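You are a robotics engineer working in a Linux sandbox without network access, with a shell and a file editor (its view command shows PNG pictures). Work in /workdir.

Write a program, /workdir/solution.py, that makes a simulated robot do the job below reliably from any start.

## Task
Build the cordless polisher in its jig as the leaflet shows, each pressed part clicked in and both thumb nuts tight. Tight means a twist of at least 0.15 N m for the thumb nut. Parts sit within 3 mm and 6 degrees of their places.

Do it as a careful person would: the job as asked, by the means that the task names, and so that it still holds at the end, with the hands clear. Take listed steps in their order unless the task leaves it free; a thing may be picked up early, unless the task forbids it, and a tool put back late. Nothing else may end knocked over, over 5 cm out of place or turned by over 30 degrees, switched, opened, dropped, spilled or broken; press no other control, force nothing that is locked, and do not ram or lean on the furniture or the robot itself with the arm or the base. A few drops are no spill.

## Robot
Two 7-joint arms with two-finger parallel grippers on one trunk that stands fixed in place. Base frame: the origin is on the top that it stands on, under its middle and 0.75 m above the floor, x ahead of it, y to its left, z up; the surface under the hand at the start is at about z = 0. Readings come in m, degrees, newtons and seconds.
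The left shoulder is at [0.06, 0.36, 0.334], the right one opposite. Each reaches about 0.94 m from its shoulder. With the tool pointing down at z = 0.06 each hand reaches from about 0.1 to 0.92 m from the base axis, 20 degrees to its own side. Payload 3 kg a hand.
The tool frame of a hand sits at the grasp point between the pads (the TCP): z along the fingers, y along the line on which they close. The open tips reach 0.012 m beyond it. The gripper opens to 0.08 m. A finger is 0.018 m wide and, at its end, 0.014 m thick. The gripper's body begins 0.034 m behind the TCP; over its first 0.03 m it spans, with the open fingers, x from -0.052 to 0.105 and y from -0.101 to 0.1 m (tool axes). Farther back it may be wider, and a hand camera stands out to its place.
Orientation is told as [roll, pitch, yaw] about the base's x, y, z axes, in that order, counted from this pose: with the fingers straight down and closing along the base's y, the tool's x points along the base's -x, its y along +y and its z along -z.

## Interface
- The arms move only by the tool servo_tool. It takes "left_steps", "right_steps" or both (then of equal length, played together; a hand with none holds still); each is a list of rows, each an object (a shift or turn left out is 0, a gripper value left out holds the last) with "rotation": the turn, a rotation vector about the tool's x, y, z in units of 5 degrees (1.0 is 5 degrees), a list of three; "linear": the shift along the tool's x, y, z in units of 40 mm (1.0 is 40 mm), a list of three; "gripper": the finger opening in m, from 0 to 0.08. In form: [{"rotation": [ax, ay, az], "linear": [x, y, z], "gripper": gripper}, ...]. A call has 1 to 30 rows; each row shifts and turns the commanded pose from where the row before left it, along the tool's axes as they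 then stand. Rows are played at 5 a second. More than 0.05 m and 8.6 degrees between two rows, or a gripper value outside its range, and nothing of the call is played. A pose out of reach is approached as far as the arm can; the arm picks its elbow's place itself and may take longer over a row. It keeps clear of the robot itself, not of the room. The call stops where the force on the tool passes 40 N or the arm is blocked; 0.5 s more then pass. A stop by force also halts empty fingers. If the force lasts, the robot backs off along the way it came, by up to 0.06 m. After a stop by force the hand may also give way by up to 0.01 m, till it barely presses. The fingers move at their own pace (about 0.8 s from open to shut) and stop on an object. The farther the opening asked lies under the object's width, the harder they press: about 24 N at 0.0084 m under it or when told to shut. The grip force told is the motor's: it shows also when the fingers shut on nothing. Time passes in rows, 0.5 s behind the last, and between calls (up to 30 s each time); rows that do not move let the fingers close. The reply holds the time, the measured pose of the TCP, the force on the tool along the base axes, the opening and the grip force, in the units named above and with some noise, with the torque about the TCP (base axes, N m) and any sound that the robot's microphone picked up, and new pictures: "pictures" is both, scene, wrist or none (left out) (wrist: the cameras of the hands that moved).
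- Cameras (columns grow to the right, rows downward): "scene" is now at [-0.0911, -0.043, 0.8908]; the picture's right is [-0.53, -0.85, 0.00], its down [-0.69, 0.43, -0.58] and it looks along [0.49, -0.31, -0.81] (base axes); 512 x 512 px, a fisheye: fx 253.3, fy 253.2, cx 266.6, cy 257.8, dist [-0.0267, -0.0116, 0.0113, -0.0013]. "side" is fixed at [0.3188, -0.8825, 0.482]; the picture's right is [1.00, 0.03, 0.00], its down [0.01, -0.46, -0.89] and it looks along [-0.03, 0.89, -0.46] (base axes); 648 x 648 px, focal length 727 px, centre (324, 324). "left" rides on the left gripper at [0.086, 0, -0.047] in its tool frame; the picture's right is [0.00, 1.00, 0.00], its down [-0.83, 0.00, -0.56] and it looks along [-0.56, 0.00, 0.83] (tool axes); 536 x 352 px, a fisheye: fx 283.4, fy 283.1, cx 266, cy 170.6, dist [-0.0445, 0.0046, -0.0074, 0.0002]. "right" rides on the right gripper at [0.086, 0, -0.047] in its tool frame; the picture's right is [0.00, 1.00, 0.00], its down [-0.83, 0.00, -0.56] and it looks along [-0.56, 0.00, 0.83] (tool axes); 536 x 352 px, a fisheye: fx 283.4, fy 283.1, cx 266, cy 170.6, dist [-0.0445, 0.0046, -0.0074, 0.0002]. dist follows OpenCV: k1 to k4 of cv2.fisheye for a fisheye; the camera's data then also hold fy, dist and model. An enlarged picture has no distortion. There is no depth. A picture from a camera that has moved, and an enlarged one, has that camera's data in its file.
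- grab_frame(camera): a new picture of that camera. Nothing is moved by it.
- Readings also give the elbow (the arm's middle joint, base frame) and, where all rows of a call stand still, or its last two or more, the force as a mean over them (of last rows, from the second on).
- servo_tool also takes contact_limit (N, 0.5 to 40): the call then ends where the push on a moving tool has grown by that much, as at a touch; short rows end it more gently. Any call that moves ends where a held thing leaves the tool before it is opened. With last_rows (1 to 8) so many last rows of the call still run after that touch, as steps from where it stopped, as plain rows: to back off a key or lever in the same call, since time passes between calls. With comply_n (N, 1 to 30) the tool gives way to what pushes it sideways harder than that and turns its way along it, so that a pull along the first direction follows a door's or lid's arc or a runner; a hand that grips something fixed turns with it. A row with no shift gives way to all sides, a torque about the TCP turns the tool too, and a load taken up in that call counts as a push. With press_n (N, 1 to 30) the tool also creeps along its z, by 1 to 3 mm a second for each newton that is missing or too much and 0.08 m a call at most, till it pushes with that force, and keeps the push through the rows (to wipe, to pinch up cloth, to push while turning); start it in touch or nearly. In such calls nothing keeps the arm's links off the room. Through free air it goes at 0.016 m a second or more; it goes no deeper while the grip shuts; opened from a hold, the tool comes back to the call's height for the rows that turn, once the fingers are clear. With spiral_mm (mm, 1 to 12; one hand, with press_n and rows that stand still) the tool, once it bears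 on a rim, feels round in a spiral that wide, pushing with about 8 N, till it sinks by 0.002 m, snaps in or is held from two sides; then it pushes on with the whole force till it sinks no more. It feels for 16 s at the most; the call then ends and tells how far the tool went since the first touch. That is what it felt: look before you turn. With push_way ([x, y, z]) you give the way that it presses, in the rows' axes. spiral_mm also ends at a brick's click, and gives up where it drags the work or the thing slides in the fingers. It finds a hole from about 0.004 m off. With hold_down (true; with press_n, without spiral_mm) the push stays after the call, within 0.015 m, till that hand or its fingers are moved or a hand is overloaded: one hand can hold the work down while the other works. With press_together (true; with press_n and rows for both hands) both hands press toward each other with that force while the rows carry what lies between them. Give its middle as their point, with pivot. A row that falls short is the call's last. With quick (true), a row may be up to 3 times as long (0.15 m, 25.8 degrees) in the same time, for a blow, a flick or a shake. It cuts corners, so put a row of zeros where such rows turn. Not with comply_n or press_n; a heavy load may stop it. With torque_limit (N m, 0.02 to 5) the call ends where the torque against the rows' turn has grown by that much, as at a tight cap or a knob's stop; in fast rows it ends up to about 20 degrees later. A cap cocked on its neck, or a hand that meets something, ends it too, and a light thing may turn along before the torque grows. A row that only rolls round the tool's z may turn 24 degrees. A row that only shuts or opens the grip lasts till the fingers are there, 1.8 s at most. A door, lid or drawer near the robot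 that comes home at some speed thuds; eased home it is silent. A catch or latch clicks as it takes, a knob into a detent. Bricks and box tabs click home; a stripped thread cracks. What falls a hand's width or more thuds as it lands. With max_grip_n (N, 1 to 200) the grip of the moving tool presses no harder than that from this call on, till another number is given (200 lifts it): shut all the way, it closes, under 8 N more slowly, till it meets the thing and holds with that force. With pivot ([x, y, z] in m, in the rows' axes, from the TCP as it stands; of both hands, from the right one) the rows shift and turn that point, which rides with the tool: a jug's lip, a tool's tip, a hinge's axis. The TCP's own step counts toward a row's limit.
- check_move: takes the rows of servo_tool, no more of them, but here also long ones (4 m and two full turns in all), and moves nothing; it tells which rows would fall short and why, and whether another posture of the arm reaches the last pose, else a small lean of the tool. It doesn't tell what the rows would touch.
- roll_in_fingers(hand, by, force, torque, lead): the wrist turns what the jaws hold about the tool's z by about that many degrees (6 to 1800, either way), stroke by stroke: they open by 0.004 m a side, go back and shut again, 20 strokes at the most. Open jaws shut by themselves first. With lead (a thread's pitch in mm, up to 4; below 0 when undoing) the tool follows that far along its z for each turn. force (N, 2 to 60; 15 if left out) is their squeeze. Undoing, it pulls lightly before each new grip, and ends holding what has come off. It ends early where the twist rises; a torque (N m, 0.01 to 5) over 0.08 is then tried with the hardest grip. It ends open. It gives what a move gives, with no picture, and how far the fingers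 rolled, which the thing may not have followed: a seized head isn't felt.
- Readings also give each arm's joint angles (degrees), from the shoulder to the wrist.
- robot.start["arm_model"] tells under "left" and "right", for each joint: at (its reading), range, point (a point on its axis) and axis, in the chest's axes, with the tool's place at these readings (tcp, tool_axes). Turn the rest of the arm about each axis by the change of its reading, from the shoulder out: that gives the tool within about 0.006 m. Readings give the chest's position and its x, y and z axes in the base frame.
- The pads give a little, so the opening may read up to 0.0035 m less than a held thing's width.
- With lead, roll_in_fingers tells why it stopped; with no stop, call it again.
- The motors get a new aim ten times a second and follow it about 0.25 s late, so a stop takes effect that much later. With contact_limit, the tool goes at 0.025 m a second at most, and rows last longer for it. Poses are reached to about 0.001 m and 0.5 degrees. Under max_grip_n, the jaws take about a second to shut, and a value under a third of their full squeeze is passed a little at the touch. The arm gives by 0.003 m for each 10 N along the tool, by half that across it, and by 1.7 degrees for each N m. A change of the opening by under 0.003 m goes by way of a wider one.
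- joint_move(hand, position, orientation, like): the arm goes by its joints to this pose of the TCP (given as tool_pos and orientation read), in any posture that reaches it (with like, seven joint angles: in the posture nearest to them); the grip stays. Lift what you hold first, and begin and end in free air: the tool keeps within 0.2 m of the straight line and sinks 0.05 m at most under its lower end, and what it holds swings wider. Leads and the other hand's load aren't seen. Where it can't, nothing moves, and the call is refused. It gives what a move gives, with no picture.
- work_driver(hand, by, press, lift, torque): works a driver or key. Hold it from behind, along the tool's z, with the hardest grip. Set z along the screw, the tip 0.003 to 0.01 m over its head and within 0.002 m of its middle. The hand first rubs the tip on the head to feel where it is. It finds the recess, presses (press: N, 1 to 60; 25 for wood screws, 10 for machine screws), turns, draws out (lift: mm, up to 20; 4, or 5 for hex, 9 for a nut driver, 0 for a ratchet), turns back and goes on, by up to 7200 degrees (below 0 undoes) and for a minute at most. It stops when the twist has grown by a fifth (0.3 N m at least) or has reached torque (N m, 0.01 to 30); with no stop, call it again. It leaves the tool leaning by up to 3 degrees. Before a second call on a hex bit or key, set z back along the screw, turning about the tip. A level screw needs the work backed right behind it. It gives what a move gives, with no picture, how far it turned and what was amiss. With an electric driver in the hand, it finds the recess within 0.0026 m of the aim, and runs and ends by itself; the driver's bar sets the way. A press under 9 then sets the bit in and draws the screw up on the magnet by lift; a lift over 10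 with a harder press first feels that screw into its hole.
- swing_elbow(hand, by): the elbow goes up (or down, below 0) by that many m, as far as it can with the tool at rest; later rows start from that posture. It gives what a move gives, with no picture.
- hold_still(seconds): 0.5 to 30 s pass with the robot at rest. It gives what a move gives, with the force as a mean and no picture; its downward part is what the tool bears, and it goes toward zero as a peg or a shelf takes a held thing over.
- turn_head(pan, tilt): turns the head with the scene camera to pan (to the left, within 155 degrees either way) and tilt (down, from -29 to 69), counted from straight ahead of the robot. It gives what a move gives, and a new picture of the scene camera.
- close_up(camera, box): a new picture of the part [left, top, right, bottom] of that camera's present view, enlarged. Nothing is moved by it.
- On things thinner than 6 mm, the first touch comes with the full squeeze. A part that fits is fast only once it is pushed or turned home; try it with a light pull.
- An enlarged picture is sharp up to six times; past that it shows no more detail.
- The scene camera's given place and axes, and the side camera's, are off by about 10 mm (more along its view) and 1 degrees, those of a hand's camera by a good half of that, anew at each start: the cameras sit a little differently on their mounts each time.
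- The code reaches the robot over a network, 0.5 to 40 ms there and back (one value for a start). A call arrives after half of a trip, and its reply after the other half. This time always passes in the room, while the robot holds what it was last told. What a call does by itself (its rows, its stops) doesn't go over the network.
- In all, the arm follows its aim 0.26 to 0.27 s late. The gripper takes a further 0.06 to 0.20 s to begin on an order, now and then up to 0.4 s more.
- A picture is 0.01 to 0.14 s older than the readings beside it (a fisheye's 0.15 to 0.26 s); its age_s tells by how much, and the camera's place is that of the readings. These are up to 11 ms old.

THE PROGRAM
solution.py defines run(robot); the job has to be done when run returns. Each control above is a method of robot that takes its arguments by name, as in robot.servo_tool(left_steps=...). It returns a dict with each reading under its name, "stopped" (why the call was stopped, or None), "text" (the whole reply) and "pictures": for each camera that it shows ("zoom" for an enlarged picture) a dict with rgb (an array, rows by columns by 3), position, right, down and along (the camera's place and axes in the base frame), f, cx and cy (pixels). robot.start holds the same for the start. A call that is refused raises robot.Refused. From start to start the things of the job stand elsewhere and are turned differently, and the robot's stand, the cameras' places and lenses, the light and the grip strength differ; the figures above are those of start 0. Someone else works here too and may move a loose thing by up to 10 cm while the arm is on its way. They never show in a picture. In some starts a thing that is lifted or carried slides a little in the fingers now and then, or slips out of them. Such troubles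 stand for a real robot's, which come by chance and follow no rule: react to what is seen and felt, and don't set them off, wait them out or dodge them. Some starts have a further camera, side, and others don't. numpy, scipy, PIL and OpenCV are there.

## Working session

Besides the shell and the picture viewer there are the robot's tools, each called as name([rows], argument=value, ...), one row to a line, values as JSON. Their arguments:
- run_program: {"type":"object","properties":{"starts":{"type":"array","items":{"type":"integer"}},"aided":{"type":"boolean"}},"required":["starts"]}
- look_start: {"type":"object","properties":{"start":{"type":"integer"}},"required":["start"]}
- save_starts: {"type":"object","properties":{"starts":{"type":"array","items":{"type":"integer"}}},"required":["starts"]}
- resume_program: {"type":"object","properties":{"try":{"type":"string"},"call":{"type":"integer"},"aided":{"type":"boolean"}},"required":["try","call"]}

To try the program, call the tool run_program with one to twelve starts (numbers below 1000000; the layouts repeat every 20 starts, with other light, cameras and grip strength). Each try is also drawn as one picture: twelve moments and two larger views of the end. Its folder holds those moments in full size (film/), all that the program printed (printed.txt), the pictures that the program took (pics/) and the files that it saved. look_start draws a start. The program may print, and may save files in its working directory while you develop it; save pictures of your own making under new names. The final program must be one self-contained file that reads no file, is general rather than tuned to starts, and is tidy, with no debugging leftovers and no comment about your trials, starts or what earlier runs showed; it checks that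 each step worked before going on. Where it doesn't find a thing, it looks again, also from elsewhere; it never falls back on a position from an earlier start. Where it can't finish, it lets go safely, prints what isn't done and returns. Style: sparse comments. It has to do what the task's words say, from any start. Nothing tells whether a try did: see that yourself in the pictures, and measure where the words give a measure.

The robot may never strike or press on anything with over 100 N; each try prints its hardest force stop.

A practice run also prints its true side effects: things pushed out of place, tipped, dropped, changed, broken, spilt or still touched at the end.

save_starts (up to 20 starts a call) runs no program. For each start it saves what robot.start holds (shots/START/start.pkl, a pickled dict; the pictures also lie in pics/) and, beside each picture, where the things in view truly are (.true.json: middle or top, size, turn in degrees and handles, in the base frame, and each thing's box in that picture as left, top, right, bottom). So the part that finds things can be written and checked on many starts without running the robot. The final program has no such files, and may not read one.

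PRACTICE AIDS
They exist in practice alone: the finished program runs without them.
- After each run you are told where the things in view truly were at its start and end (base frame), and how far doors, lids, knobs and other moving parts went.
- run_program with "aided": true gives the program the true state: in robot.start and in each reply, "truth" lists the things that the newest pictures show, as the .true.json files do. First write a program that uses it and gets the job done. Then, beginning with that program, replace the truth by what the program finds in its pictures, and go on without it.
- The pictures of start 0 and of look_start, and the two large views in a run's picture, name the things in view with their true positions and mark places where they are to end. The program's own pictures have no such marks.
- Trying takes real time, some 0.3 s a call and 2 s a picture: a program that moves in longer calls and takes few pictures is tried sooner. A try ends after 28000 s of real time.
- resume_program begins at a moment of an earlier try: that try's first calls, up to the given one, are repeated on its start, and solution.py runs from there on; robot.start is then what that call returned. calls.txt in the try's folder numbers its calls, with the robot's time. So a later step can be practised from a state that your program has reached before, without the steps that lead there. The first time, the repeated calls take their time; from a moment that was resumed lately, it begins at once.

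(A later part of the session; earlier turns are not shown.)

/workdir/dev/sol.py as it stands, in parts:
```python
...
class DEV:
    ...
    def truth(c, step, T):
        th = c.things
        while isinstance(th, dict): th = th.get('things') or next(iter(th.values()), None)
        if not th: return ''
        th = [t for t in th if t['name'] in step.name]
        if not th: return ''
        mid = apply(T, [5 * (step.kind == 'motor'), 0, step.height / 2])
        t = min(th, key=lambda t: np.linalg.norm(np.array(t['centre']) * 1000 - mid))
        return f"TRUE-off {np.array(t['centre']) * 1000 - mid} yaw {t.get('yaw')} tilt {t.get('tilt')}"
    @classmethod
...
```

run_program(starts=[12,13,14,15,16,17,18,19,20,21,22,23], aided=true)

```text
start 12: the program ran to its end; ended at 341 s after 187 calls; force stops 0; side effects: none; picture: runs/037_start12/film.png
truly, at the start (base frame, m): ball bearing middle [0.307, 0.155, 0.012], turned -90.0 degrees; spindle bush middle [0.227, 0.215, 0.012], turned -90.0 degrees; motor middle [0.227, 0.285, 0.017], turned -90.0 degrees; battery pack middle [0.302, 0.355, 0.016], turned -90.0 degrees; top shell middle [0.316, -0.327, 0.018], turned -90.0 degrees; balance ring middle [0.227, 0.355, 0.012], turned -90.0 degrees; geared spindle middle [0.232, 0.155, 0.035], turned -90.0 degrees; speed control middle [0.307, 0.215, 0.028], turned -90.0 degrees; switch middle [0.307, 0.27, 0.028], turned -90.0 degrees; thumb nut middle [0.227, -0.21, 0.012], turned -90.0 degrees; thumb nut middle [0.227, -0.265, 0.012], turned -90.0 degrees; speed wheel middle [0.209, 0.06, 0.012], turned -90.0 degrees; power button middle [0.209, -0.12, 0.012], turned -90.0 degrees; backing plate middle [0.23, -0.345, 0.02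], turned -90.0 degrees; polishing pad middle [0.23, -0.43, 0.017], turned -90.0 degrees; white helmet right vent slider middle [0.702, -0.182, 0.246], slid to -0.0 (shut 0.0, open 0.009)
truly, at the end (base frame, m): ball bearing middle [0.272, 0.081, 0.016], turned 45.0 degrees; spindle bush middle [0.227, 0.215, 0.012], turned -90.0 degrees; motor middle [0.227, 0.285, 0.017], turned -90.0 degrees; battery pack middle [0.302, 0.355, 0.016], turned -90.0 degrees; top shell middle [0.316, -0.327, 0.018], turned -90.0 degrees; balance ring middle [0.227, 0.355, 0.012], turned -90.0 degrees; geared spindle middle [0.272, 0.081, 0.039], turned 67.0 degrees; speed control middle [0.307, 0.215, 0.028], turned -90.0 degrees; switch middle [0.307, 0.27, 0.028], turned -90.0 degrees; thumb nut middle [0.227, -0.21, 0.012], turned -90.0 degrees; thumb nut middle [0.227, -0.265, 0.012], turned -90.0 degrees; speed wheel middle [0.209, 0.06, 0.012], turned -90.0 degrees; power button middle [0.209, -0.12, 0.012], turned -90.0 degrees; backing plate middle [0.23, -0.345, 0.02], turned -90.0 degrees; polishing pad middle [0.23, -0.43, 0.017], turned -90.0 degrees; polisher housing middle [0.272, -0.029, 0.03], turned -90.0 degrees
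truly, parts that move: white helmet right vent slider slides from 0 (shut) to 9 (open) mm: -0 at the start, -0 to -0 on the way, -0 at the end; red helmet right vent slider slides from 0 (shut) to 9 (open) mm: -0 at the start, -0 to -0 on the way, -0 at the end

start 13: the program ran to its end; ended at 189 s after 116 calls; force stops 0; side effects: none; picture: runs/037_start13/film.png
truly, at the start (base frame, m): ball bearing middle [0.307, 0.155, 0.012], turned -90.0 degrees; spindle bush middle [0.227, 0.215, 0.012], turned -90.0 degrees; motor middle [0.227, 0.285, 0.017], turned -90.0 degrees; battery pack middle [0.302, 0.355, 0.016], turned -90.0 degrees; top shell middle [0.316, -0.327, 0.018], turned -90.0 degrees; balance ring middle [0.227, 0.355, 0.012], turned -90.0 degrees; geared spindle middle [0.232, 0.155, 0.035], turned -90.0 degrees; speed control middle [0.307, 0.215, 0.028], turned -90.0 degrees; switch middle [0.307, 0.27, 0.028], turned -90.0 degrees; thumb nut middle [0.227, -0.21, 0.012], turned -90.0 degrees; thumb nut middle [0.227, -0.265, 0.012], turned -90.0 degrees; speed wheel middle [0.209, 0.06, 0.012], turned -90.0 degrees; power button middle [0.209, -0.12, 0.012], turned -90.0 degrees; backing plate middle [0.23, -0.345, 0.02], turned -90.0 degrees; polishing pad middle [0.23, -0.43, 0.017], turned -90.0 degrees; white helmet right vent slider middle [0.702, -0.182, 0.246], slid to -0.0 (shut 0.0, open 0.009)
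truly, at the end (base frame, m): ball bearing middle [0.272, 0.08, 0.016], turned 45.0 degrees; spindle bush middle [0.227, 0.215, 0.012], turned -90.0 degrees; motor middle [0.227, 0.285, 0.017], turned -90.0 degrees; battery pack middle [0.302, 0.355, 0.016], turned -90.0 degrees; top shell middle [0.316, -0.327, 0.018], turned -90.0 degrees; balance ring middle [0.227, 0.355, 0.012], turned -90.0 degrees; geared spindle middle [0.272, 0.08, 0.039], turned -128.0 degrees; speed control middle [0.307, 0.215, 0.028], turned -90.0 degrees; switch middle [0.307, 0.27, 0.028], turned -90.0 degrees; thumb nut middle [0.227, -0.21, 0.012], turned -90.0 degrees; thumb nut middle [0.227, -0.265, 0.012], turned -90.0 degrees; speed wheel middle [0.209, 0.06, 0.012], turned -90.0 degrees; power button middle [0.209, -0.12, 0.012], turned -90.0 degrees; backing plate middle [0.23, -0.345, 0.02], turned -90.0 degrees; polishing pad middle [0.23, -0.43, 0.017], turned -90.0 degrees; polisher housing middle [0.272, -0.03, 0.03], turned -90.0 degrees
truly, parts that move: white helmet right vent slider slides from 0 (shut) to 9 (open) mm: -0 at the start, -0 to -0 on the way, -0 at the end; red helmet right vent slider slides from 0 (shut) to 9 (open) mm: -0 at the start, -0 to -0 on the way, -0 at the end

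start 14: the program ran to its end; ended at 169 s after 112 calls; force stops 0; side effects: none; picture: runs/037_start14/film.png
truly, at the start (base frame, m): ball bearing middle [0.307, 0.155, 0.012], turned -90.0 degrees; spindle bush middle [0.227, 0.215, 0.012], turned -90.0 degrees; motor middle [0.227, 0.285, 0.017], turned -90.0 degrees; battery pack middle [0.302, 0.355, 0.016], turned -90.0 degrees; top shell middle [0.316, -0.327, 0.018], turned -90.0 degrees; balance ring middle [0.227, 0.355, 0.012], turned -90.0 degrees; geared spindle middle [0.232, 0.155, 0.035], turned -90.0 degrees; speed control middle [0.307, 0.215, 0.028], turned -90.0 degrees; switch middle [0.307, 0.27, 0.028], turned -90.0 degrees; thumb nut middle [0.227, -0.21, 0.012], turned -90.0 degrees; thumb nut middle [0.227, -0.265, 0.012], turned -90.0 degrees; speed wheel middle [0.209, 0.06, 0.012], turned -90.0 degrees; power button middle [0.209, -0.12, 0.012], turned -90.0 degrees; backing plate middle [0.23, -0.345, 0.02], turned -90.0 degrees; polishing pad middle [0.23, -0.43, 0.017], turned -90.0 degrees; red helmet right vent slider middle [0.643, 0.419, 0.207], slid to -0.0 (shut 0.0, open 0.009)
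truly, at the end (base frame, m): ball bearing middle [0.272, 0.079, 0.016], turned 45.0 degrees; spindle bush middle [0.227, 0.215, 0.012], turned -90.0 degrees; motor middle [0.227, 0.285, 0.017], turned -90.0 degrees; battery pack middle [0.302, 0.355, 0.016], turned -90.0 degrees; top shell middle [0.316, -0.327, 0.018], turned -90.0 degrees; balance ring middle [0.227, 0.355, 0.012], turned -90.0 degrees; geared spindle middle [0.272, 0.08, 0.039], turned -122.0 degrees; speed control middle [0.307, 0.215, 0.028], turned -90.0 degrees; switch middle [0.307, 0.27, 0.028], turned -90.0 degrees; thumb nut middle [0.227, -0.21, 0.012], turned -90.0 degrees; thumb nut middle [0.227, -0.265, 0.012], turned -90.0 degrees; speed wheel middle [0.209, 0.06, 0.012], turned -90.0 degrees; power button middle [0.209, -0.12, 0.012], turned -90.0 degrees; backing plate middle [0.23, -0.345, 0.02], turned -90.0 degrees; polishing pad middle [0.23, -0.43, 0.017], turned -90.0 degrees; polisher housing middle [0.272, -0.03, 0.03], turned -90.0 degrees
truly, parts that move: red helmet right vent slider slides from 0 (shut) to 9 (open) mm: -0 at the start, -0 to -0 on the way, -0 at the end; white helmet visor turns from 0 (shut) to 75 (open) degrees: -0 at the start, -0 to -0 on the way, -0 at the end

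start 15: the program ran to its end; ended at 357 s after 175 calls; force stops 0; side effects: none; picture: runs/037_start15/film.png
truly, at the start (base frame, m): ball bearing middle [0.307, 0.155, 0.012], turned -90.0 degrees; spindle bush middle [0.227, 0.215, 0.012], turned -90.0 degrees; motor middle [0.227, 0.285, 0.017], turned -90.0 degrees; battery pack middle [0.302, 0.355, 0.016], turned -90.0 degrees; top shell middle [0.316, -0.327, 0.018], turned -90.0 degrees; balance ring middle [0.227, 0.355, 0.012], turned -90.0 degrees; geared spindle middle [0.232, 0.155, 0.035], turned -90.0 degrees; speed control middle [0.307, 0.215, 0.028], turned -90.0 degrees; switch middle [0.307, 0.27, 0.028], turned -90.0 degrees; thumb nut middle [0.227, -0.21, 0.012], turned -90.0 degrees; thumb nut middle [0.227, -0.265, 0.012], turned -90.0 degrees; speed wheel middle [0.209, 0.06, 0.012], turned -90.0 degrees; power button middle [0.209, -0.12, 0.012], turned -90.0 degrees; backing plate middle [0.23, -0.345, 0.02], turned -90.0 degrees; polishing pad middle [0.23, -0.43, 0.017], turned -90.0 degrees; white helmet right vent slider middle [0.702, -0.182, 0.246], slid to -0.0 (shut 0.0, open 0.009)
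truly, at the end (base frame, m): ball bearing middle [0.271, 0.079, 0.016], turned 45.0 degrees; spindle bush middle [0.227, 0.215, 0.012], turned -90.0 degrees; motor middle [0.227, 0.285, 0.017], turned -90.0 degrees; battery pack middle [0.302, 0.355, 0.016], turned -90.0 degrees; top shell middle [0.316, -0.327, 0.018], turned -90.0 degrees; balance ring middle [0.227, 0.355, 0.012], turned -90.0 degrees; geared spindle middle [0.271, 0.079, 0.039], turned 171.0 degrees; speed control middle [0.307, 0.215, 0.028], turned -90.0 degrees; switch middle [0.307, 0.27, 0.028], turned -90.0 degrees; thumb nut middle [0.227, -0.21, 0.012], turned -90.0 degrees; thumb nut middle [0.227, -0.265, 0.012], turned -90.0 degrees; speed wheel middle [0.209, 0.06, 0.012], turned -90.0 degrees; power button middle [0.209, -0.12, 0.012], turned -90.0 degrees; backing plate middle [0.23, -0.345, 0.02], turned -90.0 degrees; polishing pad middle [0.23, -0.43, 0.017], turned -90.0 degrees; polisher housing middle [0.272, -0.031, 0.03], turned -90.0 degrees
truly, parts that move: white helmet right vent slider slides from 0 (shut) to 9 (open) mm: -0 at the start, -0 to -0 on the way, -0 at the end; red helmet visor turns from 0 (shut) to 75 (open) degrees: 39.6 at the start, 39.6 to 39.6 on the way, 39.6 at the end

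start 16: the program ran to its end; ended at 175 s after 114 calls; force stops 0; side effects: none; picture: runs/037_start16/film.png
truly, at the start (base frame, m): ball bearing middle [0.307, 0.155, 0.012], turned -90.0 degrees; spindle bush middle [0.227, 0.215, 0.012], turned -90.0 degrees; motor middle [0.227, 0.285, 0.017], turned -90.0 degrees; battery pack middle [0.302, 0.355, 0.016], turned -90.0 degrees; top shell middle [0.316, -0.327, 0.018], turned -90.0 degrees; balance ring middle [0.227, 0.355, 0.012], turned -90.0 degrees; geared spindle middle [0.232, 0.155, 0.035], turned -90.0 degrees; speed control middle [0.307, 0.215, 0.028], turned -90.0 degrees; switch middle [0.307, 0.27, 0.028], turned -90.0 degrees; thumb nut middle [0.227, -0.21, 0.012], turned -90.0 degrees; thumb nut middle [0.227, -0.265, 0.012], turned -90.0 degrees; speed wheel middle [0.209, 0.06, 0.012], turned -90.0 degrees; power button middle [0.209, -0.12, 0.012], turned -90.0 degrees; backing plate middle [0.23, -0.345, 0.02], turned -90.0 degrees; polishing pad middle [0.23, -0.43, 0.017], turned -90.0 degrees; red helmet right vent slider middle [0.643, 0.419, 0.207], slid to -0.0 (shut 0.0, open 0.009)
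truly, at the end (base frame, m): ball bearing middle [0.272, 0.08, 0.016], turned 43.0 degrees; spindle bush middle [0.227, 0.215, 0.012], turned -90.0 degrees; motor middle [0.227, 0.285, 0.017], turned -90.0 degrees; battery pack middle [0.302, 0.355, 0.016], turned -90.0 degrees; top shell middle [0.316, -0.327, 0.018], turned -90.0 degrees; balance ring middle [0.227, 0.355, 0.012], turned -90.0 degrees; geared spindle middle [0.272, 0.08, 0.039], turned -130.0 degrees; speed control middle [0.307, 0.215, 0.028], turned -90.0 degrees; switch middle [0.307, 0.27, 0.028], turned -90.0 degrees; thumb nut middle [0.227, -0.21, 0.012], turned -90.0 degrees; thumb nut middle [0.227, -0.265, 0.012], turned -90.0 degrees; speed wheel middle [0.209, 0.06, 0.012], turned -90.0 degrees; power button middle [0.209, -0.12, 0.012], turned -90.0 degrees; backing plate middle [0.23, -0.345, 0.02], turned -90.0 degrees; polishing pad middle [0.23, -0.43, 0.017], turned -90.0 degrees; polisher housing middle [0.272, -0.03, 0.03], turned -90.0 degrees
truly, parts that move: red helmet right vent slider slides from 0 (shut) to 9 (open) mm: -0 at the start, -0 to -0 on the way, -0 at the end; white helmet visor turns from 0 (shut) to 75 (open) degrees: -0 at the start, -0 to -0 on the way, -0 at the end

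start 17: the program ran to its end; ended at 578 s after 267 calls; force stops 0; side effects: none; picture: runs/037_start17/film.png
truly, at the start (base frame, m): ball bearing middle [0.307, 0.155, 0.012], turned -90.0 degrees; spindle bush middle [0.227, 0.215, 0.012], turned -90.0 degrees; motor middle [0.227, 0.285, 0.017], turned -90.0 degrees; battery pack middle [0.302, 0.355, 0.016], turned -90.0 degrees; top shell middle [0.316, -0.327, 0.018], turned -90.0 degrees; balance ring middle [0.227, 0.355, 0.012], turned -90.0 degrees; geared spindle middle [0.232, 0.155, 0.035], turned -90.0 degrees; speed control middle [0.307, 0.215, 0.028], turned -90.0 degrees; switch middle [0.307, 0.27, 0.028], turned -90.0 degrees; thumb nut middle [0.227, -0.21, 0.012], turned -90.0 degrees; thumb nut middle [0.227, -0.265, 0.012], turned -90.0 degrees; speed wheel middle [0.209, 0.06, 0.012], turned -90.0 degrees; power button middle [0.209, -0.12, 0.012], turned -90.0 degrees; backing plate middle [0.23, -0.345, 0.02], turned -90.0 degrees; polishing pad middle [0.23, -0.43, 0.017], turned -90.0 degrees; white helmet right vent slider middle [0.702, -0.182, 0.246], slid to -0.0 (shut 0.0, open 0.009)
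truly, at the end (base frame, m): ball bearing middle [0.272, 0.08, 0.016], turned 45.0 degrees; spindle bush middle [0.227, 0.215, 0.012], turned -90.0 degrees; motor middle [0.227, 0.285, 0.017], turned -90.0 degrees; battery pack middle [0.302, 0.355, 0.016], turned -90.0 degrees; top shell middle [0.316, -0.327, 0.018], turned -90.0 degrees; balance ring middle [0.227, 0.355, 0.012], turned -90.0 degrees; geared spindle middle [0.325, 0.151, 0.016], turned 52.0 degrees; speed control middle [0.307, 0.215, 0.028], turned -90.0 degrees; switch middle [0.307, 0.27, 0.028], turned -90.0 degrees; thumb nut middle [0.227, -0.21, 0.012], turned -90.0 degrees; thumb nut middle [0.227, -0.265, 0.012], turned -90.0 degrees; speed wheel middle [0.209, 0.06, 0.012], turned -90.0 degrees; power button middle [0.209, -0.12, 0.012], turned -90.0 degrees; backing plate middle [0.23, -0.345, 0.02], turned -90.0 degrees; polishing pad middle [0.23, -0.43, 0.017], turned -90.0 degrees; polisher housing middle [0.272, -0.03, 0.03], turned -90.0 degrees
truly, parts that move: white helmet right vent slider slides from 0 (shut) to 9 (open) mm: -0 at the start, -0 to -0 on the way, -0 at the end; red helmet right vent slider slides from 0 (shut) to 9 (open) mm: -0 at the start, -0 to -0 on the way, -0 at the end

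start 18: the program ran to its end; ended at 278 s after 149 calls; force stops 0; side effects: none; picture: runs/037_start18/film.png
truly, at the start (base frame, m): ball bearing middle [0.307, 0.155, 0.012], turned -90.0 degrees; spindle bush middle [0.227, 0.215, 0.012], turned -90.0 degrees; motor middle [0.227, 0.285, 0.017], turned -90.0 degrees; battery pack middle [0.302, 0.355, 0.016], turned -90.0 degrees; top shell middle [0.316, -0.327, 0.018], turned -90.0 degrees; balance ring middle [0.227, 0.355, 0.012], turned -90.0 degrees; geared spindle middle [0.232, 0.155, 0.035], turned -90.0 degrees; speed control middle [0.307, 0.215, 0.028], turned -90.0 degrees; switch middle [0.307, 0.27, 0.028], turned -90.0 degrees; thumb nut middle [0.227, -0.21, 0.012], turned -90.0 degrees; thumb nut middle [0.227, -0.265, 0.012], turned -90.0 degrees; speed wheel middle [0.209, 0.06, 0.012], turned -90.0 degrees; power button middle [0.209, -0.12, 0.012], turned -90.0 degrees; backing plate middle [0.23, -0.345, 0.02], turned -90.0 degrees; polishing pad middle [0.23, -0.43, 0.017], turned -90.0 degrees; white helmet right vent slider middle [0.702, -0.182, 0.246], slid to -0.0 (shut 0.0, open 0.009)
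truly, at the end (base frame, m): ball bearing middle [0.272, 0.08, 0.016], turned 45.0 degrees; spindle bush middle [0.227, 0.215, 0.012], turned -90.0 degrees; motor middle [0.227, 0.285, 0.017], turned -90.0 degrees; battery pack middle [0.302, 0.355, 0.016], turned -90.0 degrees; top shell middle [0.316, -0.327, 0.018], turned -90.0 degrees; balance ring middle [0.227, 0.355, 0.012], turned -90.0 degrees; geared spindle middle [0.272, 0.08, 0.039], turned 138.0 degrees; speed control middle [0.307, 0.215, 0.028], turned -90.0 degrees; switch middle [0.307, 0.27, 0.028], turned -90.0 degrees; thumb nut middle [0.227, -0.21, 0.012], turned -90.0 degrees; thumb nut middle [0.227, -0.265, 0.012], turned -90.0 degrees; speed wheel middle [0.209, 0.06, 0.012], turned -90.0 degrees; power button middle [0.209, -0.12, 0.012], turned -90.0 degrees; backing plate middle [0.23, -0.345, 0.02], turned -90.0 degrees; polishing pad middle [0.23, -0.43, 0.017], turned -90.0 degrees; polisher housing middle [0.272, -0.03, 0.03], turned -90.0 degrees
truly, parts that move: white helmet right vent slider slides from 0 (shut) to 9 (open) mm: -0 at the start, -0 to -0 on the way, -0 at the end; red helmet right vent slider slides from 0 (shut) to 9 (open) mm: -0 at the start, -0 to -0 on the way, -0 at the end

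start 19: the program ran to its end; ended at 323 s after 147 calls; force stops 0; side effects: none; picture: runs/037_start19/film.png
truly, at the start (base frame, m): ball bearing middle [0.307, 0.155, 0.012], turned -90.0 degrees; spindle bush middle [0.227, 0.215, 0.012], turned -90.0 degrees; motor middle [0.227, 0.285, 0.017], turned -90.0 degrees; battery pack middle [0.302, 0.355, 0.016], turned -90.0 degrees; top shell middle [0.316, -0.327, 0.018], turned -90.0 degrees; balance ring middle [0.227, 0.355, 0.012], turned -90.0 degrees; geared spindle middle [0.232, 0.155, 0.035], turned -90.0 degrees; speed control middle [0.307, 0.215, 0.028], turned -90.0 degrees; switch middle [0.307, 0.27, 0.028], turned -90.0 degrees; thumb nut middle [0.227, -0.21, 0.012], turned -90.0 degrees; thumb nut middle [0.227, -0.265, 0.012], turned -90.0 degrees; speed wheel middle [0.209, 0.06, 0.012], turned -90.0 degrees; power button middle [0.209, -0.12, 0.012], turned -90.0 degrees; backing plate middle [0.23, -0.345, 0.02], turned -90.0 degrees; polishing pad middle [0.23, -0.43, 0.017], turned -90.0 degrees; red helmet right vent slider middle [0.643, 0.419, 0.207], slid to -0.0 (shut 0.0, open 0.009)
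truly, at the end (base frame, m): ball bearing middle [0.272, 0.08, 0.016], turned 46.0 degrees; spindle bush middle [0.227, 0.215, 0.012], turned -90.0 degrees; motor middle [0.227, 0.285, 0.017], turned -90.0 degrees; battery pack middle [0.302, 0.355, 0.016], turned -90.0 degrees; top shell middle [0.316, -0.327, 0.018], turned -90.0 degrees; balance ring middle [0.227, 0.355, 0.012], turned -90.0 degrees; geared spindle middle [0.272, 0.08, 0.039], turned -41.0 degrees; speed control middle [0.307, 0.215, 0.028], turned -90.0 degrees; switch middle [0.307, 0.27, 0.028], turned -90.0 degrees; thumb nut middle [0.227, -0.21, 0.012], turned -90.0 degrees; thumb nut middle [0.227, -0.265, 0.012], turned -90.0 degrees; speed wheel middle [0.209, 0.06, 0.012], turned -90.0 degrees; power button middle [0.209, -0.12, 0.012], turned -90.0 degrees; backing plate middle [0.23, -0.345, 0.02], turned -90.0 degrees; polishing pad middle [0.23, -0.43, 0.017], turned -90.0 degrees; polisher housing middle [0.272, -0.03, 0.03], turned -90.0 degrees
truly, parts that move: red helmet right vent slider slides from 0 (shut) to 9 (open) mm: -0 at the start, -0 to -0 on the way, -0 at the end; white helmet right vent slider slides from 0 (shut) to 9 (open) mm: -0 at the start, -0 to -0 on the way, -0 at the end

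start 20: the program ran to its end; ended at 421 s after 204 calls; force stops 0; side effects: none; picture: runs/037_start20/film.png
truly, at the start (base frame, m): ball bearing middle [0.307, 0.155, 0.012], turned -90.0 degrees; spindle bush middle [0.227, 0.215, 0.012], turned -90.0 degrees; motor middle [0.227, 0.285, 0.017], turned -90.0 degrees; battery pack middle [0.302, 0.355, 0.016], turned -90.0 degrees; top shell middle [0.316, -0.327, 0.018], turned -90.0 degrees; balance ring middle [0.227, 0.355, 0.012], turned -90.0 degrees; geared spindle middle [0.232, 0.155, 0.035], turned -90.0 degrees; speed control middle [0.307, 0.215, 0.028], turned -90.0 degrees; switch middle [0.307, 0.27, 0.028], turned -90.0 degrees; thumb nut middle [0.227, -0.21, 0.012], turned -90.0 degrees; thumb nut middle [0.227, -0.265, 0.012], turned -90.0 degrees; speed wheel middle [0.209, 0.06, 0.012], turned -90.0 degrees; power button middle [0.209, -0.12, 0.012], turned -90.0 degrees; backing plate middle [0.23, -0.345, 0.02], turned -90.0 degrees; polishing pad middle [0.23, -0.43, 0.017], turned -90.0 degrees; red helmet right vent slider middle [0.643, 0.419, 0.207], slid to -0.0 (shut 0.0, open 0.009)
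truly, at the end (base frame, m): ball bearing middle [0.271, 0.08, 0.016], turned 43.0 degrees; spindle bush middle [0.227, 0.215, 0.012], turned -90.0 degrees; motor middle [0.227, 0.285, 0.017], turned -90.0 degrees; battery pack middle [0.302, 0.355, 0.016], turned -90.0 degrees; top shell middle [0.316, -0.327, 0.018], turned -90.0 degrees; balance ring middle [0.227, 0.355, 0.012], turned -90.0 degrees; geared spindle middle [0.271, 0.08, 0.039], turned 132.0 degrees; speed control middle [0.307, 0.215, 0.028], turned -90.0 degrees; switch middle [0.307, 0.27, 0.028], turned -90.0 degrees; thumb nut middle [0.227, -0.21, 0.012], turned -90.0 degrees; thumb nut middle [0.227, -0.265, 0.012], turned -90.0 degrees; speed wheel middle [0.209, 0.06, 0.012], turned -90.0 degrees; power button middle [0.209, -0.12, 0.012], turned -90.0 degrees; backing plate middle [0.23, -0.345, 0.02], turned -90.0 degrees; polishing pad middle [0.23, -0.43, 0.017], turned -90.0 degrees; polisher housing middle [0.272, -0.03, 0.03], turned -90.0 degrees
truly, parts that move: red helmet right vent slider slides from 0 (shut) to 9 (open) mm: -0 at the start, -0 to -0 on the way, -0 at the end; white helmet right vent slider slides from 0 (shut) to 9 (open) mm: -0 at the start, -0 to -0 on the way, -0 at the end

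start 21: the program ran to its end; ended at 434 s after 193 calls; force stops 0; side effects: none; picture: runs/037_start21/film.png
truly, at the start (base frame, m): ball bearing middle [0.307, 0.155, 0.012], turned -90.0 degrees; spindle bush middle [0.227, 0.215, 0.012], turned -90.0 degrees; motor middle [0.227, 0.285, 0.017], turned -90.0 degrees; battery pack middle [0.302, 0.355, 0.016], turned -90.0 degrees; top shell middle [0.316, -0.327, 0.018], turned -90.0 degrees; balance ring middle [0.227, 0.355, 0.012], turned -90.0 degrees; geared spindle middle [0.232, 0.155, 0.035], turned -90.0 degrees; speed control middle [0.307, 0.215, 0.028], turned -90.0 degrees; switch middle [0.307, 0.27, 0.028], turned -90.0 degrees; thumb nut middle [0.227, -0.21, 0.012], turned -90.0 degrees; thumb nut middle [0.227, -0.265, 0.012], turned -90.0 degrees; speed wheel middle [0.209, 0.06, 0.012], turned -90.0 degrees; power button middle [0.209, -0.12, 0.012], turned -90.0 degrees; backing plate middle [0.23, -0.345, 0.02], turned -90.0 degrees; polishing pad middle [0.23, -0.43, 0.017], turned -90.0 degrees; red helmet right vent slider middle [0.643, 0.419, 0.207], slid to -0.0 (shut 0.0, open 0.009)
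truly, at the end (base frame, m): ball bearing middle [0.273, 0.079, 0.016], turned 46.0 degrees; spindle bush middle [0.227, 0.215, 0.012], turned -90.0 degrees; motor middle [0.227, 0.285, 0.017], turned -90.0 degrees; battery pack middle [0.302, 0.355, 0.016], turned -90.0 degrees; top shell middle [0.316, -0.327, 0.018], turned -90.0 degrees; balance ring middle [0.227, 0.355, 0.012], turned -90.0 degrees; geared spindle middle [0.273, 0.079, 0.039], turned -121.0 degrees; speed control middle [0.307, 0.215, 0.028], turned -90.0 degrees; switch middle [0.307, 0.27, 0.028], turned -90.0 degrees; thumb nut middle [0.227, -0.21, 0.012], turned -90.0 degrees; thumb nut middle [0.227, -0.265, 0.012], turned -90.0 degrees; speed wheel middle [0.209, 0.06, 0.012], turned -90.0 degrees; power button middle [0.209, -0.12, 0.012], turned -90.0 degrees; backing plate middle [0.23, -0.345, 0.02], turned -90.0 degrees; polishing pad middle [0.23, -0.43, 0.017], turned -90.0 degrees; polisher housing middle [0.272, -0.031, 0.03], turned -90.0 degrees
truly, parts that move: red helmet right vent slider slides from 0 (shut) to 9 (open) mm: -0 at the start, -0 to -0 on the way, -0 at the end; white helmet visor turns from 0 (shut) to 75 (open) degrees: -0 at the start, -0 to -0 on the way, -0 at the end

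start 22: the program ran to its end; ended at 232 s after 129 calls; force stops 0; side effects: none; picture: runs/037_start22/film.png
truly, at the start (base frame, m): ball bearing middle [0.307, 0.155, 0.012], turned -90.0 degrees; spindle bush middle [0.227, 0.215, 0.012], turned -90.0 degrees; motor middle [0.227, 0.285, 0.017], turned -90.0 degrees; battery pack middle [0.302, 0.355, 0.016], turned -90.0 degrees; top shell middle [0.316, -0.327, 0.018], turned -90.0 degrees; balance ring middle [0.227, 0.355, 0.012], turned -90.0 degrees; geared spindle middle [0.232, 0.155, 0.035], turned -90.0 degrees; speed control middle [0.307, 0.215, 0.028], turned -90.0 degrees; switch middle [0.307, 0.27, 0.028], turned -90.0 degrees; thumb nut middle [0.227, -0.21, 0.012], turned -90.0 degrees; thumb nut middle [0.227, -0.265, 0.012], turned -90.0 degrees; speed wheel middle [0.209, 0.06, 0.012], turned -90.0 degrees; power button middle [0.209, -0.12, 0.012], turned -90.0 degrees; backing plate middle [0.23, -0.345, 0.02], turned -90.0 degrees; polishing pad middle [0.23, -0.43, 0.017], turned -90.0 degrees; white helmet right vent slider middle [0.702, -0.182, 0.246], slid to -0.0 (shut 0.0, open 0.009)
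truly, at the end (base frame, m): ball bearing middle [0.272, 0.08, 0.016], turned 46.0 degrees; spindle bush middle [0.227, 0.215, 0.012], turned -90.0 degrees; motor middle [0.227, 0.285, 0.017], turned -90.0 degrees; battery pack middle [0.302, 0.355, 0.016], turned -90.0 degrees; top shell middle [0.316, -0.327, 0.018], turned -90.0 degrees; balance ring middle [0.227, 0.355, 0.012], turned -90.0 degrees; geared spindle middle [0.272, 0.08, 0.039], turned -45.0 degrees; speed control middle [0.307, 0.215, 0.028], turned -90.0 degrees; switch middle [0.307, 0.27, 0.028], turned -90.0 degrees; thumb nut middle [0.227, -0.21, 0.012], turned -90.0 degrees; thumb nut middle [0.227, -0.265, 0.012], turned -90.0 degrees; speed wheel middle [0.209, 0.06, 0.012], turned -90.0 degrees; power button middle [0.209, -0.12, 0.012], turned -90.0 degrees; backing plate middle [0.23, -0.345, 0.02], turned -90.0 degrees; polishing pad middle [0.23, -0.43, 0.017], turned -90.0 degrees; polisher housing middle [0.272, -0.03, 0.03], turned -90.0 degrees
truly, parts that move: white helmet right vent slider slides from 0 (shut) to 9 (open) mm: -0 at the start, -0 to -0 on the way, -0 at the end; red helmet right vent slider slides from 0 (shut) to 9 (open) mm: -0 at the start, -0 to -0 on the way, -0 at the end

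start 23: the program ran to its end; ended at 218 s after 122 calls; force stops 0; side effects: none; picture: runs/037_start23/film.png
truly, at the start (base frame, m): ball bearing middle [0.307, 0.155, 0.012], turned -90.0 degrees; spindle bush middle [0.227, 0.215, 0.012], turned -90.0 degrees; motor middle [0.227, 0.285, 0.017], turned -90.0 degrees; battery pack middle [0.302, 0.355, 0.016], turned -90.0 degrees; top shell middle [0.316, -0.327, 0.018], turned -90.0 degrees; balance ring middle [0.227, 0.355, 0.012], turned -90.0 degrees; geared spindle middle [0.232, 0.155, 0.035], turned -90.0 degrees; speed control middle [0.307, 0.215, 0.028], turned -90.0 degrees; switch middle [0.307, 0.27, 0.028], turned -90.0 degrees; thumb nut middle [0.227, -0.21, 0.012], turned -90.0 degrees; thumb nut middle [0.227, -0.265, 0.012], turned -90.0 degrees; speed wheel middle [0.209, 0.06, 0.012], turned -90.0 degrees; power button middle [0.209, -0.12, 0.012], turned -90.0 degrees; backing plate middle [0.23, -0.345, 0.02], turned -90.0 degrees; polishing pad middle [0.23, -0.43, 0.017], turned -90.0 degrees; red helmet right vent slider middle [0.643, 0.419, 0.207], slid to -0.0 (shut 0.0, open 0.009)
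truly, at the end (base frame, m): ball bearing middle [0.272, 0.079, 0.016], turned 47.0 degrees; spindle bush middle [0.227, 0.215, 0.012], turned -90.0 degrees; motor middle [0.227, 0.285, 0.017], turned -90.0 degrees; battery pack middle [0.302, 0.355, 0.016], turned -90.0 degrees; top shell middle [0.316, -0.327, 0.018], turned -90.0 degrees; balance ring middle [0.227, 0.355, 0.012], turned -90.0 degrees; geared spindle middle [0.271, 0.079, 0.039], turned -140.0 degrees; speed control middle [0.307, 0.215, 0.028], turned -90.0 degrees; switch middle [0.307, 0.27, 0.028], turned -90.0 degrees; thumb nut middle [0.227, -0.21, 0.012], turned -90.0 degrees; thumb nut middle [0.227, -0.265, 0.012], turned -90.0 degrees; speed wheel middle [0.209, 0.06, 0.012], turned -90.0 degrees; power button middle [0.209, -0.12, 0.012], turned -90.0 degrees; backing plate middle [0.23, -0.345, 0.02], turned -90.0 degrees; polishing pad middle [0.23, -0.43, 0.017], turned -90.0 degrees; polisher housing middle [0.272, -0.031, 0.03], turned -90.0 degrees
truly, parts that move: red helmet right vent slider slides from 0 (shut) to 9 (open) mm: -0 at the start, -0 to -0 on the way, -0 at the end; white helmet visor turns from 0 (shut) to 75 (open) degrees: -0 at the start, -0 to -0 on the way, -0 at the end
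```

```bash
cd /workdir; for s in 12 13 15 17 18 19 20 21 22 23; do echo "#### $s"; sed -n '/== geared/,$p' runs/037_start$s/log.txt | grep -v "settle\|cand\|carry\|inspect\|tumbled search\| pin \|housing 0\|entry\| seat \|placed\|\*\*\*" | sed 's/  */ /g; s/TRUE-off/T-off/; s/TROUBLE/!!/; s/the geared spindle//' | cut -c1-125; done
```

```text
#### 12
 117 == geared spindle call 68
 121 plan [120. 0.] [232. 155. 52.5] False 22.0 tried 0 room 12.0
 129 grip [-0.38 1.54 -0.5 ] gap 7.2 28.5
 132 DROP row 1 [263.4 97.3 79.7]
 132 !! injected: the held thing left the tool
 134 TRUE [228. 154. 19.] tilt 94
 152 hunt [264. 96.] 55 0.73 [244.36 129.86 20.97] -55.35 tilt 93.4 T-off [-1.24 -0.54 -0.24] yaw -149.0 tilt 94
 169 plan [125. 15.] [219.35 169.45 21.91] True 24.5 tried 6 room 1.1
 183 grip [-0.95 -0.85 2.69] gap 6.9 29.0
 183 !!  has to be turned up
 183 righting [293. 159. 24.2] [215.82 15. ] left 93 drop 0 refused 0
 191 set down [-0.9 0.4 2.5] [ 0.4 -0.4 0. ]
 194 TRUE [307. 165. 16.] tilt 103
 205 SHORT [-1.87 0.93 3.95] [ 51.9 26.4 12.1 115.6 -8.7 38.6 -94. ] ['t: 205.4']
 214 hunt [330. 186.] 55 0.92 [330.65 179.69 23.14] -54.54 tilt 102.6 T-off [ 0.42 0.21 -0.82] yaw -63.0 tilt 103
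 223 plan [ 30. -25.] [299.98 160.72 22.66] True 23.2 tried 0 room 8.2
 245 grip [ 0.12 -0.62 0.94] gap 6.8 28.8
 245 !!  has to be turned up
 245 righting [307. 159. 44.19] [174.55 55. ] left 23 drop 0 refused 0
 255 set down [-0.7 0. 0.31] [-0.6 -0.4 1.1]
 260 swept [-16.5 1. -0.19] [-16.11 0.29 -0. ] 19.599999999999998
 263 TRUE [299. 160. 35.] tilt 0
 264 SLANT [288.6 160.7 158.4] 41.599999999999994
 284 hunt [284. 159.] 55 0.89 [298.89 159.61 6.55] 79.87 tilt 0.1 T-off [ 0.06 0.36 -0.55] yaw 97.0 tilt 0
 316 plan [120. 0.] [298.98 159.67 52.5 ] False 22.0 tried 0 room 12.0
 324 grip [ 0.48 0.82 -0.2 ] gap 7.2 29.6
 327 spindle hold 1.05 [-1.36 0. 44.98] -2 T-off [-0.27 -0.95 -1.41] yaw 67.0 tilt 0
 339 RESULT True setbacks 3
#### 13
 113 == geared spindle call 65
 116 plan [120. 0.] [232. 155. 52.2] False 22.0 tried 0 room 12.0
 124 grip [ 0.18 -0.09 -0.1 ] gap 7.4 43.1
 127 DROP row 1 [263.3 95.1 81.1]
 127 !! injected: the held thing left the tool
 129 TRUE [241. 135. 35.] tilt 0
 147 hunt [263. 95.] 55 0.88 [241.33 135.14 6.4 ] 80.05 tilt 0.5 T-off [-0.28 -0.38 -0.4 ] yaw -98.0 tilt 0
 163 plan [120. 0.] [241.27 135.57 52.2 ] False 22.0 tried 0 room 12.0
 171 grip [1.33 0.3 0.4 ] gap 7.5 43.9
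 175 spindle hold 0.9 [ 0. 0. 46.] -0 T-off [-0.43 0.04 -0.8 ] yaw -128.0 tilt 0
 187 RESULT True setbacks 1
#### 15
 113 == geared spindle call 64
 116 plan [120. 0.] [232. 155. 51.9] False 22.0 tried 0 room 12.0
 126 grip [-0.09 -0.57 1.5 ] gap 7.3 27.5
 130 DROP row 3 [272.5 79.5 81.7]
 130 !! injected: the held thing left the tool
 132 TRUE [260. 143. 17.] tilt 106
 151 hunt [273. 80.] 55 0.86 [259.74 115.14 25.62] -149.77 tilt 107.5 T-off [0.68 0.21 0.1 ] yaw 126.0 tilt 106
 183 plan [260. -20.] [258.43 113.94 35.07] True 28.6 tried 0 room 2.8
 201 grip [-0.93 1.26 -1.97] gap 12.4 27.7
 201 !!  has to be turned up
 201 righting [307. 159. 34.07] [ 14.55 -20. ] left 107 drop -0 refused 0
 221 set down [ 0.4 1.1 -3.97] [ 0.2 0. -0.2]
 224 TRUE [279. 152. 16.] tilt 103
 246 hunt [307. 162.] 55 0.84 [304.74 160.19 21.03] -19.89 tilt 100.5 T-off [1.32 0.79 0.27] yaw -121.0 tilt 103
 260 plan [ 20. -25.] [270.27 148.73 24.31] True 17.2 tried 0 room 5.6
 280 grip [0.83 0.17 1.19] gap 6.8 28.3
 280 !!  has to be turned up
 280 righting [293. 159. 43.49] [215.82 50. ] left 26 drop 0 refused 0
 290 set down [0.3 1.6 0.61] [ 0.6 1.6 -0.6]
 295 swept [-13.6 -8.4 -0.09] [-14.83 -9.07 -0. ] 19.8
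 298 TRUE [288. 156. 35.] tilt 0
 308 SHORT [-3.44 -1.24 1.95] [ 54.1 19.2 11.2 126.5 -6.7 35.2 -97. ] ['t: 307.7']
 319 hunt [275. 149.] 55 0.86 [287.45 156.41 5.94] 113.02 tilt 0.4 T-off [ 0.42 -0.53 0.06] yaw -158.0 tilt 0
 332 plan [120. 0.] [287.62 156.55 51.9 ] False 22.0 tried 0 room 12.0
 341 grip [-1.29 1.59 0.1 ] gap 7.6 28.0
 345 spindle hold 0.79 [ 1.43 0. 46.98] 2 T-off [-0.16 -1.38 0.59] yaw 172.0 tilt 0
 355 RESULT True setbacks 3
#### 17
 133 == geared spindle call 84
 152 hunt [266. 141.] 55 0.89 [267.87 136.63 22.48] -126.71 tilt 103.1 T-off [ 0.29 -0.46 0.09] yaw -166.0 tilt 103
 168 plan [120. 30.] [248.58 167.01 25.3 ] True 23.7 tried 0 room 1.0
 182 !! the fingers met something on their way to 
 185 TRUE [253. 160. 16.] tilt 103
 202 hunt [268. 137.] 55 0.9 [267.85 136.49 22.97] -114.34 tilt 103.2 T-off [ 0.29 -0.33 -0.36] yaw -166.0 tilt 103
 215 plan [120. 30.] [248.59 166.87 25.37] True 23.6 tried 0 room 1.1
 230 !! the fingers met something on their way to 
 232 TRUE [253. 160. 16.] tilt 103
 250 hunt [268. 136.] 55 0.74 [268.37 136.42 22.55] -89.93 tilt 98.1 T-off [ 1.43 0.29 -2.47] yaw -166.0 tilt 103
 264 plan [125. 30.] [246.98 166.09 25.37] True 22.6 tried 0 room 0.9
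 278 !! the fingers met something on their way to 
 281 TRUE [253. 160. 16.] tilt 103
 301 hunt [268. 136.] 55 0.91 [267.77 136.55 22.65] -92.38 tilt 103.1 T-off [ 0.39 -0.38 -0.06] yaw -166.0 tilt 103
 311 plan [120. 30.] [248.48 166.92 25.37] True 23.7 tried 0 room 1.2
 323 !! the fingers met something on their way to 
 326 TRUE [253. 160. 16.] tilt 103
 342 hunt [268. 137.] 55 0.9 [267.8 136.55 22.64] -126.78 tilt 103.0 T-off [ 0.38 -0.37 -0.1 ] yaw -166.0 tilt 103
 350 plan [125. -20.] [248.43 166.89 27.84] True 23.7 tried 0 room 1.8
 365 grip [ 0.97 -1.19 0.56] gap 6.9 29.1
 365 !!  has to be turned up
 365 righting [307. 159. 28.32] [ 34.55 -20. ] left 103 drop 0 refused 0
 373 set down [ 2.2 -0.6 0.18] [-0.1 0.1 -0.1]
 376 TRUE [303. 156. 16.] tilt 103
 397 hunt [280. 140.] 55 0.59 [278.63 140.48 22.27] -73.69 tilt 101.4 T-off [ 1.05 -0.74 -0.55] yaw 104.0 tilt 103
 443 hunt [302. 157.] 20 0.95 [278.53 140.93 22.4 ] -101.40 tilt 102.9 T-off [0.47 0.14 0.06] yaw 104.0 tilt 103
 450 plan [210. -20.] [309.12 159.94 27.84] True 23.3 tried 0 room 4.8
 467 !! the fingers met something on their way to 
 470 TRUE [303. 156. 16.] tilt 103
 488 hunt [279. 141.] 55 0.58 [278.64 140.44 22.44] -90.86 tilt 100.5 T-off [ 0.99 -0.78 -1.14] yaw 104.0 tilt 103
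 533 hunt [302. 157.] 20 0.83 [278.51 140.6 22.54] -100.37 tilt 103.0 T-off [ 0.54 0.42 -0.02] yaw 104.0 tilt 103
 546 plan [210. 0.] [309.04 159.67 22.5 ] True 23.4 tried 0 room 7.7
 565 grip [-0.74 1.03 1.3 ] gap 6.9 28.3
 565 !!  has to be turned up
 565 righting [307. 159. 40.12] [174.55 55. ] left 48 drop 0 refused 0
 573 set down [ 1.5 0. -0.02] [ 0.8 -1.6 0.8]
 576 TRUE [325. 151. 16.] tilt 103
 576 RESULT False setbacks 7
 577 SLANT [307.5 159.1 190.7] 59.29999999999998
#### 18
 131 == geared spindle call 77
 152 hunt [275. 182.] 55 0.95 [283.27 184.15 20.32] 97.72 tilt 91.9 T-off [-0.18 0.17 -0.37] yaw -73.0 tilt 92
 163 plan [ 20. -25.] [248.76 171.01 28.46] True 22.6 tried 0 room 4.7
 181 grip [0.74 0.89 0.54] gap 6.8 26.1
 181 !!  has to be turned up
 181 righting [307. 159. 44.63] [214.55 50. ] left 17 drop 0 refused 0
 196 set down [-1.7 0.3 0.47] [-0.1 0.2 0.4]
 200 swept [-10.9 -6.3 -1.33] [-9.38 -7.45 -0. ] 19.599999999999998
 203 TRUE [305. 159. 35.] tilt 0
 226 hunt [296. 152.] 55 0.81 [304.63 158.91 6.41] 97.14 tilt 0.2 T-off [ 0.29 0.04 -0.41] yaw -177.0 tilt 0
 248 plan [135. 0.] [304.74 159.06 52.3 ] False 22.0 tried 0 room 12.0
 257 grip [ 1.89 0.68 -0.1 ] gap 7.7 26.4
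 261 spindle hold 1.03 [ 0. 0. 45.] -0 T-off [-0.06 0.63 -1. ] yaw 138.0 tilt 0
 276 RESULT True setbacks 1
#### 19
 127 == geared spindle call 76
 149 hunt [250. 115.] 55 0.71 [237. 123.83 15.51] -7.41 tilt 73.3 T-off [-0.4 0.4 1.14] yaw -96.0 tilt 71
 196 hunt [262. 113.] 20 0.77 [236.87 123.67 15.35] 18.42 tilt 72.6 T-off [-0.23 0.4 0.99] yaw -96.0 tilt 71
 219 plan [155. -10.] [277.83 105.52 38.38] True 23.0 tried 0 room 3.8
 238 grip [-0.53 0.48 0.62] gap 7.0 24.9
 238 !!  has to be turned up
 238 righting [307. 159. 55.74] [234.55 60. ] left 3 drop 0 refused 0
 249 set down [ 0.8 0.6 -0.44] [-0.5 0.1 0.8]
 252 TRUE [312. 165. 35.] tilt 0
 276 hunt [313. 165.] 55 0.78 [311.51 165.13 6.41] 0.00 tilt 0.0 T-off [ 0.49 -0.13 -0.41] yaw 4.0 tilt 0
 298 plan [135. 0.] [311.56 165.23 52.1 ] False 22.0 tried 0 room 12.0
 308 grip [0.69 0. 0.6 ] gap 7.6 25.2
 312 spindle hold 0.84 [ 0. 0. 46.] -0 T-off [-0.04 -0.1 -0.4 ] yaw -41.0 tilt 0
 322 RESULT True setbacks 1
#### 20
 126 == geared spindle call 73
 144 hunt [299. 132.] 55 0.89 [300.62 122.1 23.18] -172.51 tilt 103.1 T-off [ 0.13 0.3 -0.59] yaw 65.0 tilt 103
 160 plan [220. -10.] [327.7 145.79 27.18] True 22.8 tried 0 room 7.1
 181 grip [1.4 1.51 3.72] gap 0.0 25.1
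 181 !! the fingers did not close on 
 182 TRUE [320. 142. 16.] tilt 103
 202 hunt [301. 122.] 55 0.92 [297.01 125.29 22.83] 159.75 tilt 102.9 T-off [ 0.47 -0.38 -0.34] yaw 97.0 tilt 103
 210 plan [200. -25.] [325.77 146.88 22.46] True 33.4 tried 0 room 6.6
 229 !! the fingers met something on their way to 
 232 TRUE [320. 142. 16.] tilt 103
 252 hunt [297. 125.] 55 0.89 [297.02 125.09 23.18] -146.89 tilt 103.1 T-off [ 0.49 -0.17 -0.59] yaw 97.0 tilt 103
 265 plan [215. 15.] [325.69 146.83 21.71] True 23.5 tried 0 room 12.0
 285 grip [ 0.31 -0.33 0.19] gap 6.8 31.9
 285 !!  has to be turned up
 285 righting [293. 159. 21.71] [155.82 15. ] left 103 drop 0 refused 0
 291 set down [-0.4 1.2 0.29] [-0.2 0.2 2.1]
 294 TRUE [286. 164. 16.] tilt 103
 310 hunt [259. 174.] 55 0.94 [260.66 175.81 23.24] 159.16 tilt 103.6 T-off [-0.16 0.2 -0.44] yaw 35.0 tilt 103
 319 plan [155. -25.] [293.16 160.51 22.42] True 22.1 tried 0 room 9.6
 338 grip [ 1.04 0.29 -1.42] gap 6.6 32.3
 338 !!  has to be turned up
 338 righting [307. 159. 44.09] [174.55 55. ] left 24 drop 0 refused 0
 346 set down [0.9 0.2 0.71] [-0.5 -0.2 0.3]
 351 swept [-15.6 1.4 -0.89] [-16.8 1.7 -0. ] 19.900000000000002
 354 TRUE [297. 160. 35.] tilt 0
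 355 SLANT [292.3 159.4 162.3] 37.69999999999999
 375 hunt [283. 161.] 55 0.84 [296.28 159.76 6.57] 64.92 tilt 0.3 T-off [ 0.59 0.16 -0.57] yaw 162.0 tilt 0
 396 plan [120. 0.] [296.42 159.86 52.3 ] False 22.0 tried 0 room 12.0
 400 SHORT [-0.89 -3.87 2. ] [ 61.3 26. 4. 123.3 -3.7 30.9 -52.2] ['t: 399.8']
 406 grip [-1.19 0.53 -2.5 ] gap 7.1 32.0
 409 spindle hold 0.87 [ 0. 0. 44.] -0 T-off [-0.2 -0.55 0.4 ] yaw 132.0 tilt 0
 419 RESULT True setbacks 4
#### 21
 214 == geared spindle call 104
 231 hunt [272. 80.] 55 0.45 [242.02 134.75 15.44] 86.57 tilt 8.2 T-off [-8.4 16.43 -9.14] yaw -90.0 tilt 0
 273 hunt [240. 139.] 20 0.28 [240.44 146.18 -0.77] -0.01 tilt 1.9 T-off [-7.54 9.21 6.79] yaw -90.0 tilt 0
 326 hunt [272. 70.] 55 0.36 [235.24 135.83 9.01] 0.97 tilt 15.5 T-off [ 0.38 12.33 -1.96] yaw -90.0 tilt 0
 375 hunt [273. 170.] 55 0.0 [272.46 80.42 10.4 ] 89.92 tilt 0.0 T-off [-40.46 74.58 -4.4 ] yaw -90.0 tilt 0
 375 !!  was not found
 406 TRUE [232. 155. 35.] tilt 0
 408 plan [120. 0.] [232. 155. 60.3] False 22.0 tried 0 room 12.0
 416 grip [-0.78 -0.65 -0.2 ] gap 7.1 27.3
 420 spindle hold 0.75 [-1.64 0. 52.97] -2 T-off [-0.02 -0.19 -1.71] yaw -120.0 tilt 0
 433 RESULT True setbacks 5
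#### 22
 116 == geared spindle call 67
 120 plan [120. 0.] [232. 155. 68.4] False 22.0 tried 0 room 12.0
 128 grip [ 0. -0.5 -0.3] gap 7.0 31.3
 141 spindle hold 0.96 [-22.37 0. 56.25] -24 T-off [ 0.69 -0.58 -1.42] yaw -127.0 tilt 23
 141 !!  has turned in the fingers
 141 spindle hold 0.93 [-22.37 0. 56.25] -24 T-off [ 0.69 -0.58 -1.42] yaw -127.0 tilt 23
 141 righting [307. 159. 66.73] [214.55 25. ] left 1 drop 0 refused 0
 153 set down [0.8 0. 0.67] [ 0.5 -0.7 -0.4]
 156 TRUE [311. 162. 35.] tilt 0
 174 hunt [311. 161.] 55 0.83 [311.17 162.05 6.67] 0.00 tilt 0.0 T-off [-0.17 -0.05 -0.67] yaw 0.0 tilt 0
 206 plan [135. 0.] [311.07 162.06 52.4 ] False 22.0 tried 0 room 12.0
 215 grip [ 0.36 0.51 -1.5 ] gap 7.3 31.2
 219 spindle hold 0.78 [ 0. 0. 44.] -0 T-off [ 0.5 0.3 -1.2] yaw -45.0 tilt 0
 231 RESULT True setbacks 1
#### 23
 114 == geared spindle call 64
 117 plan [120. 0.] [232. 155. 70.3] False 22.0 tried 0 room 12.0
 125 grip [-0.78 0.77 0.9 ] gap 6.8 26.1
 128 SHORT [ -9. 4.9 -14.1] [ 72.4 25. 4.5 118.5 -33.6 54.3 -41.2] ['t: 127.8']
 128 SHORT [ -9. 5.1 -13.9] [ 72.3 25. 4.5 118.5 -33.5 54.3 -41.2] ['t: 128.5']
 128 !! the arm fell short
 128 spindle hold 0.82 [ 2.02 0. 63.96] 2 T-off [ 0.76 -0.58 -0.74] yaw -71.0 tilt 27
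 128 righting [307. 159. 70.26] [114.55 0. ] left 2 drop 0 refused 0
 137 set down [-0.6 0.1 0.94] [1.1 0.8 0.7]
 139 TRUE [306. 157. 35.] tilt 0
 158 hunt [307. 157.] 55 0.78 [306.44 157.2 6.3 ] 0.00 tilt 0.0 T-off [-0.44 -0.2 -0.3 ] yaw -95.0 tilt 0
 190 plan [135. 0.] [306.58 157.32 52.3 ] False 22.0 tried 0 room 12.0
 199 grip [ 0.03 -0.25 -1. ] gap 7.5 25.9
 203 spindle hold 0.84 [ 0. 0. 45.] -0 T-off [-0.46 -0.97 -0.3 ] yaw -140.0 tilt 0
 216 RESULT True setbacks 1
```

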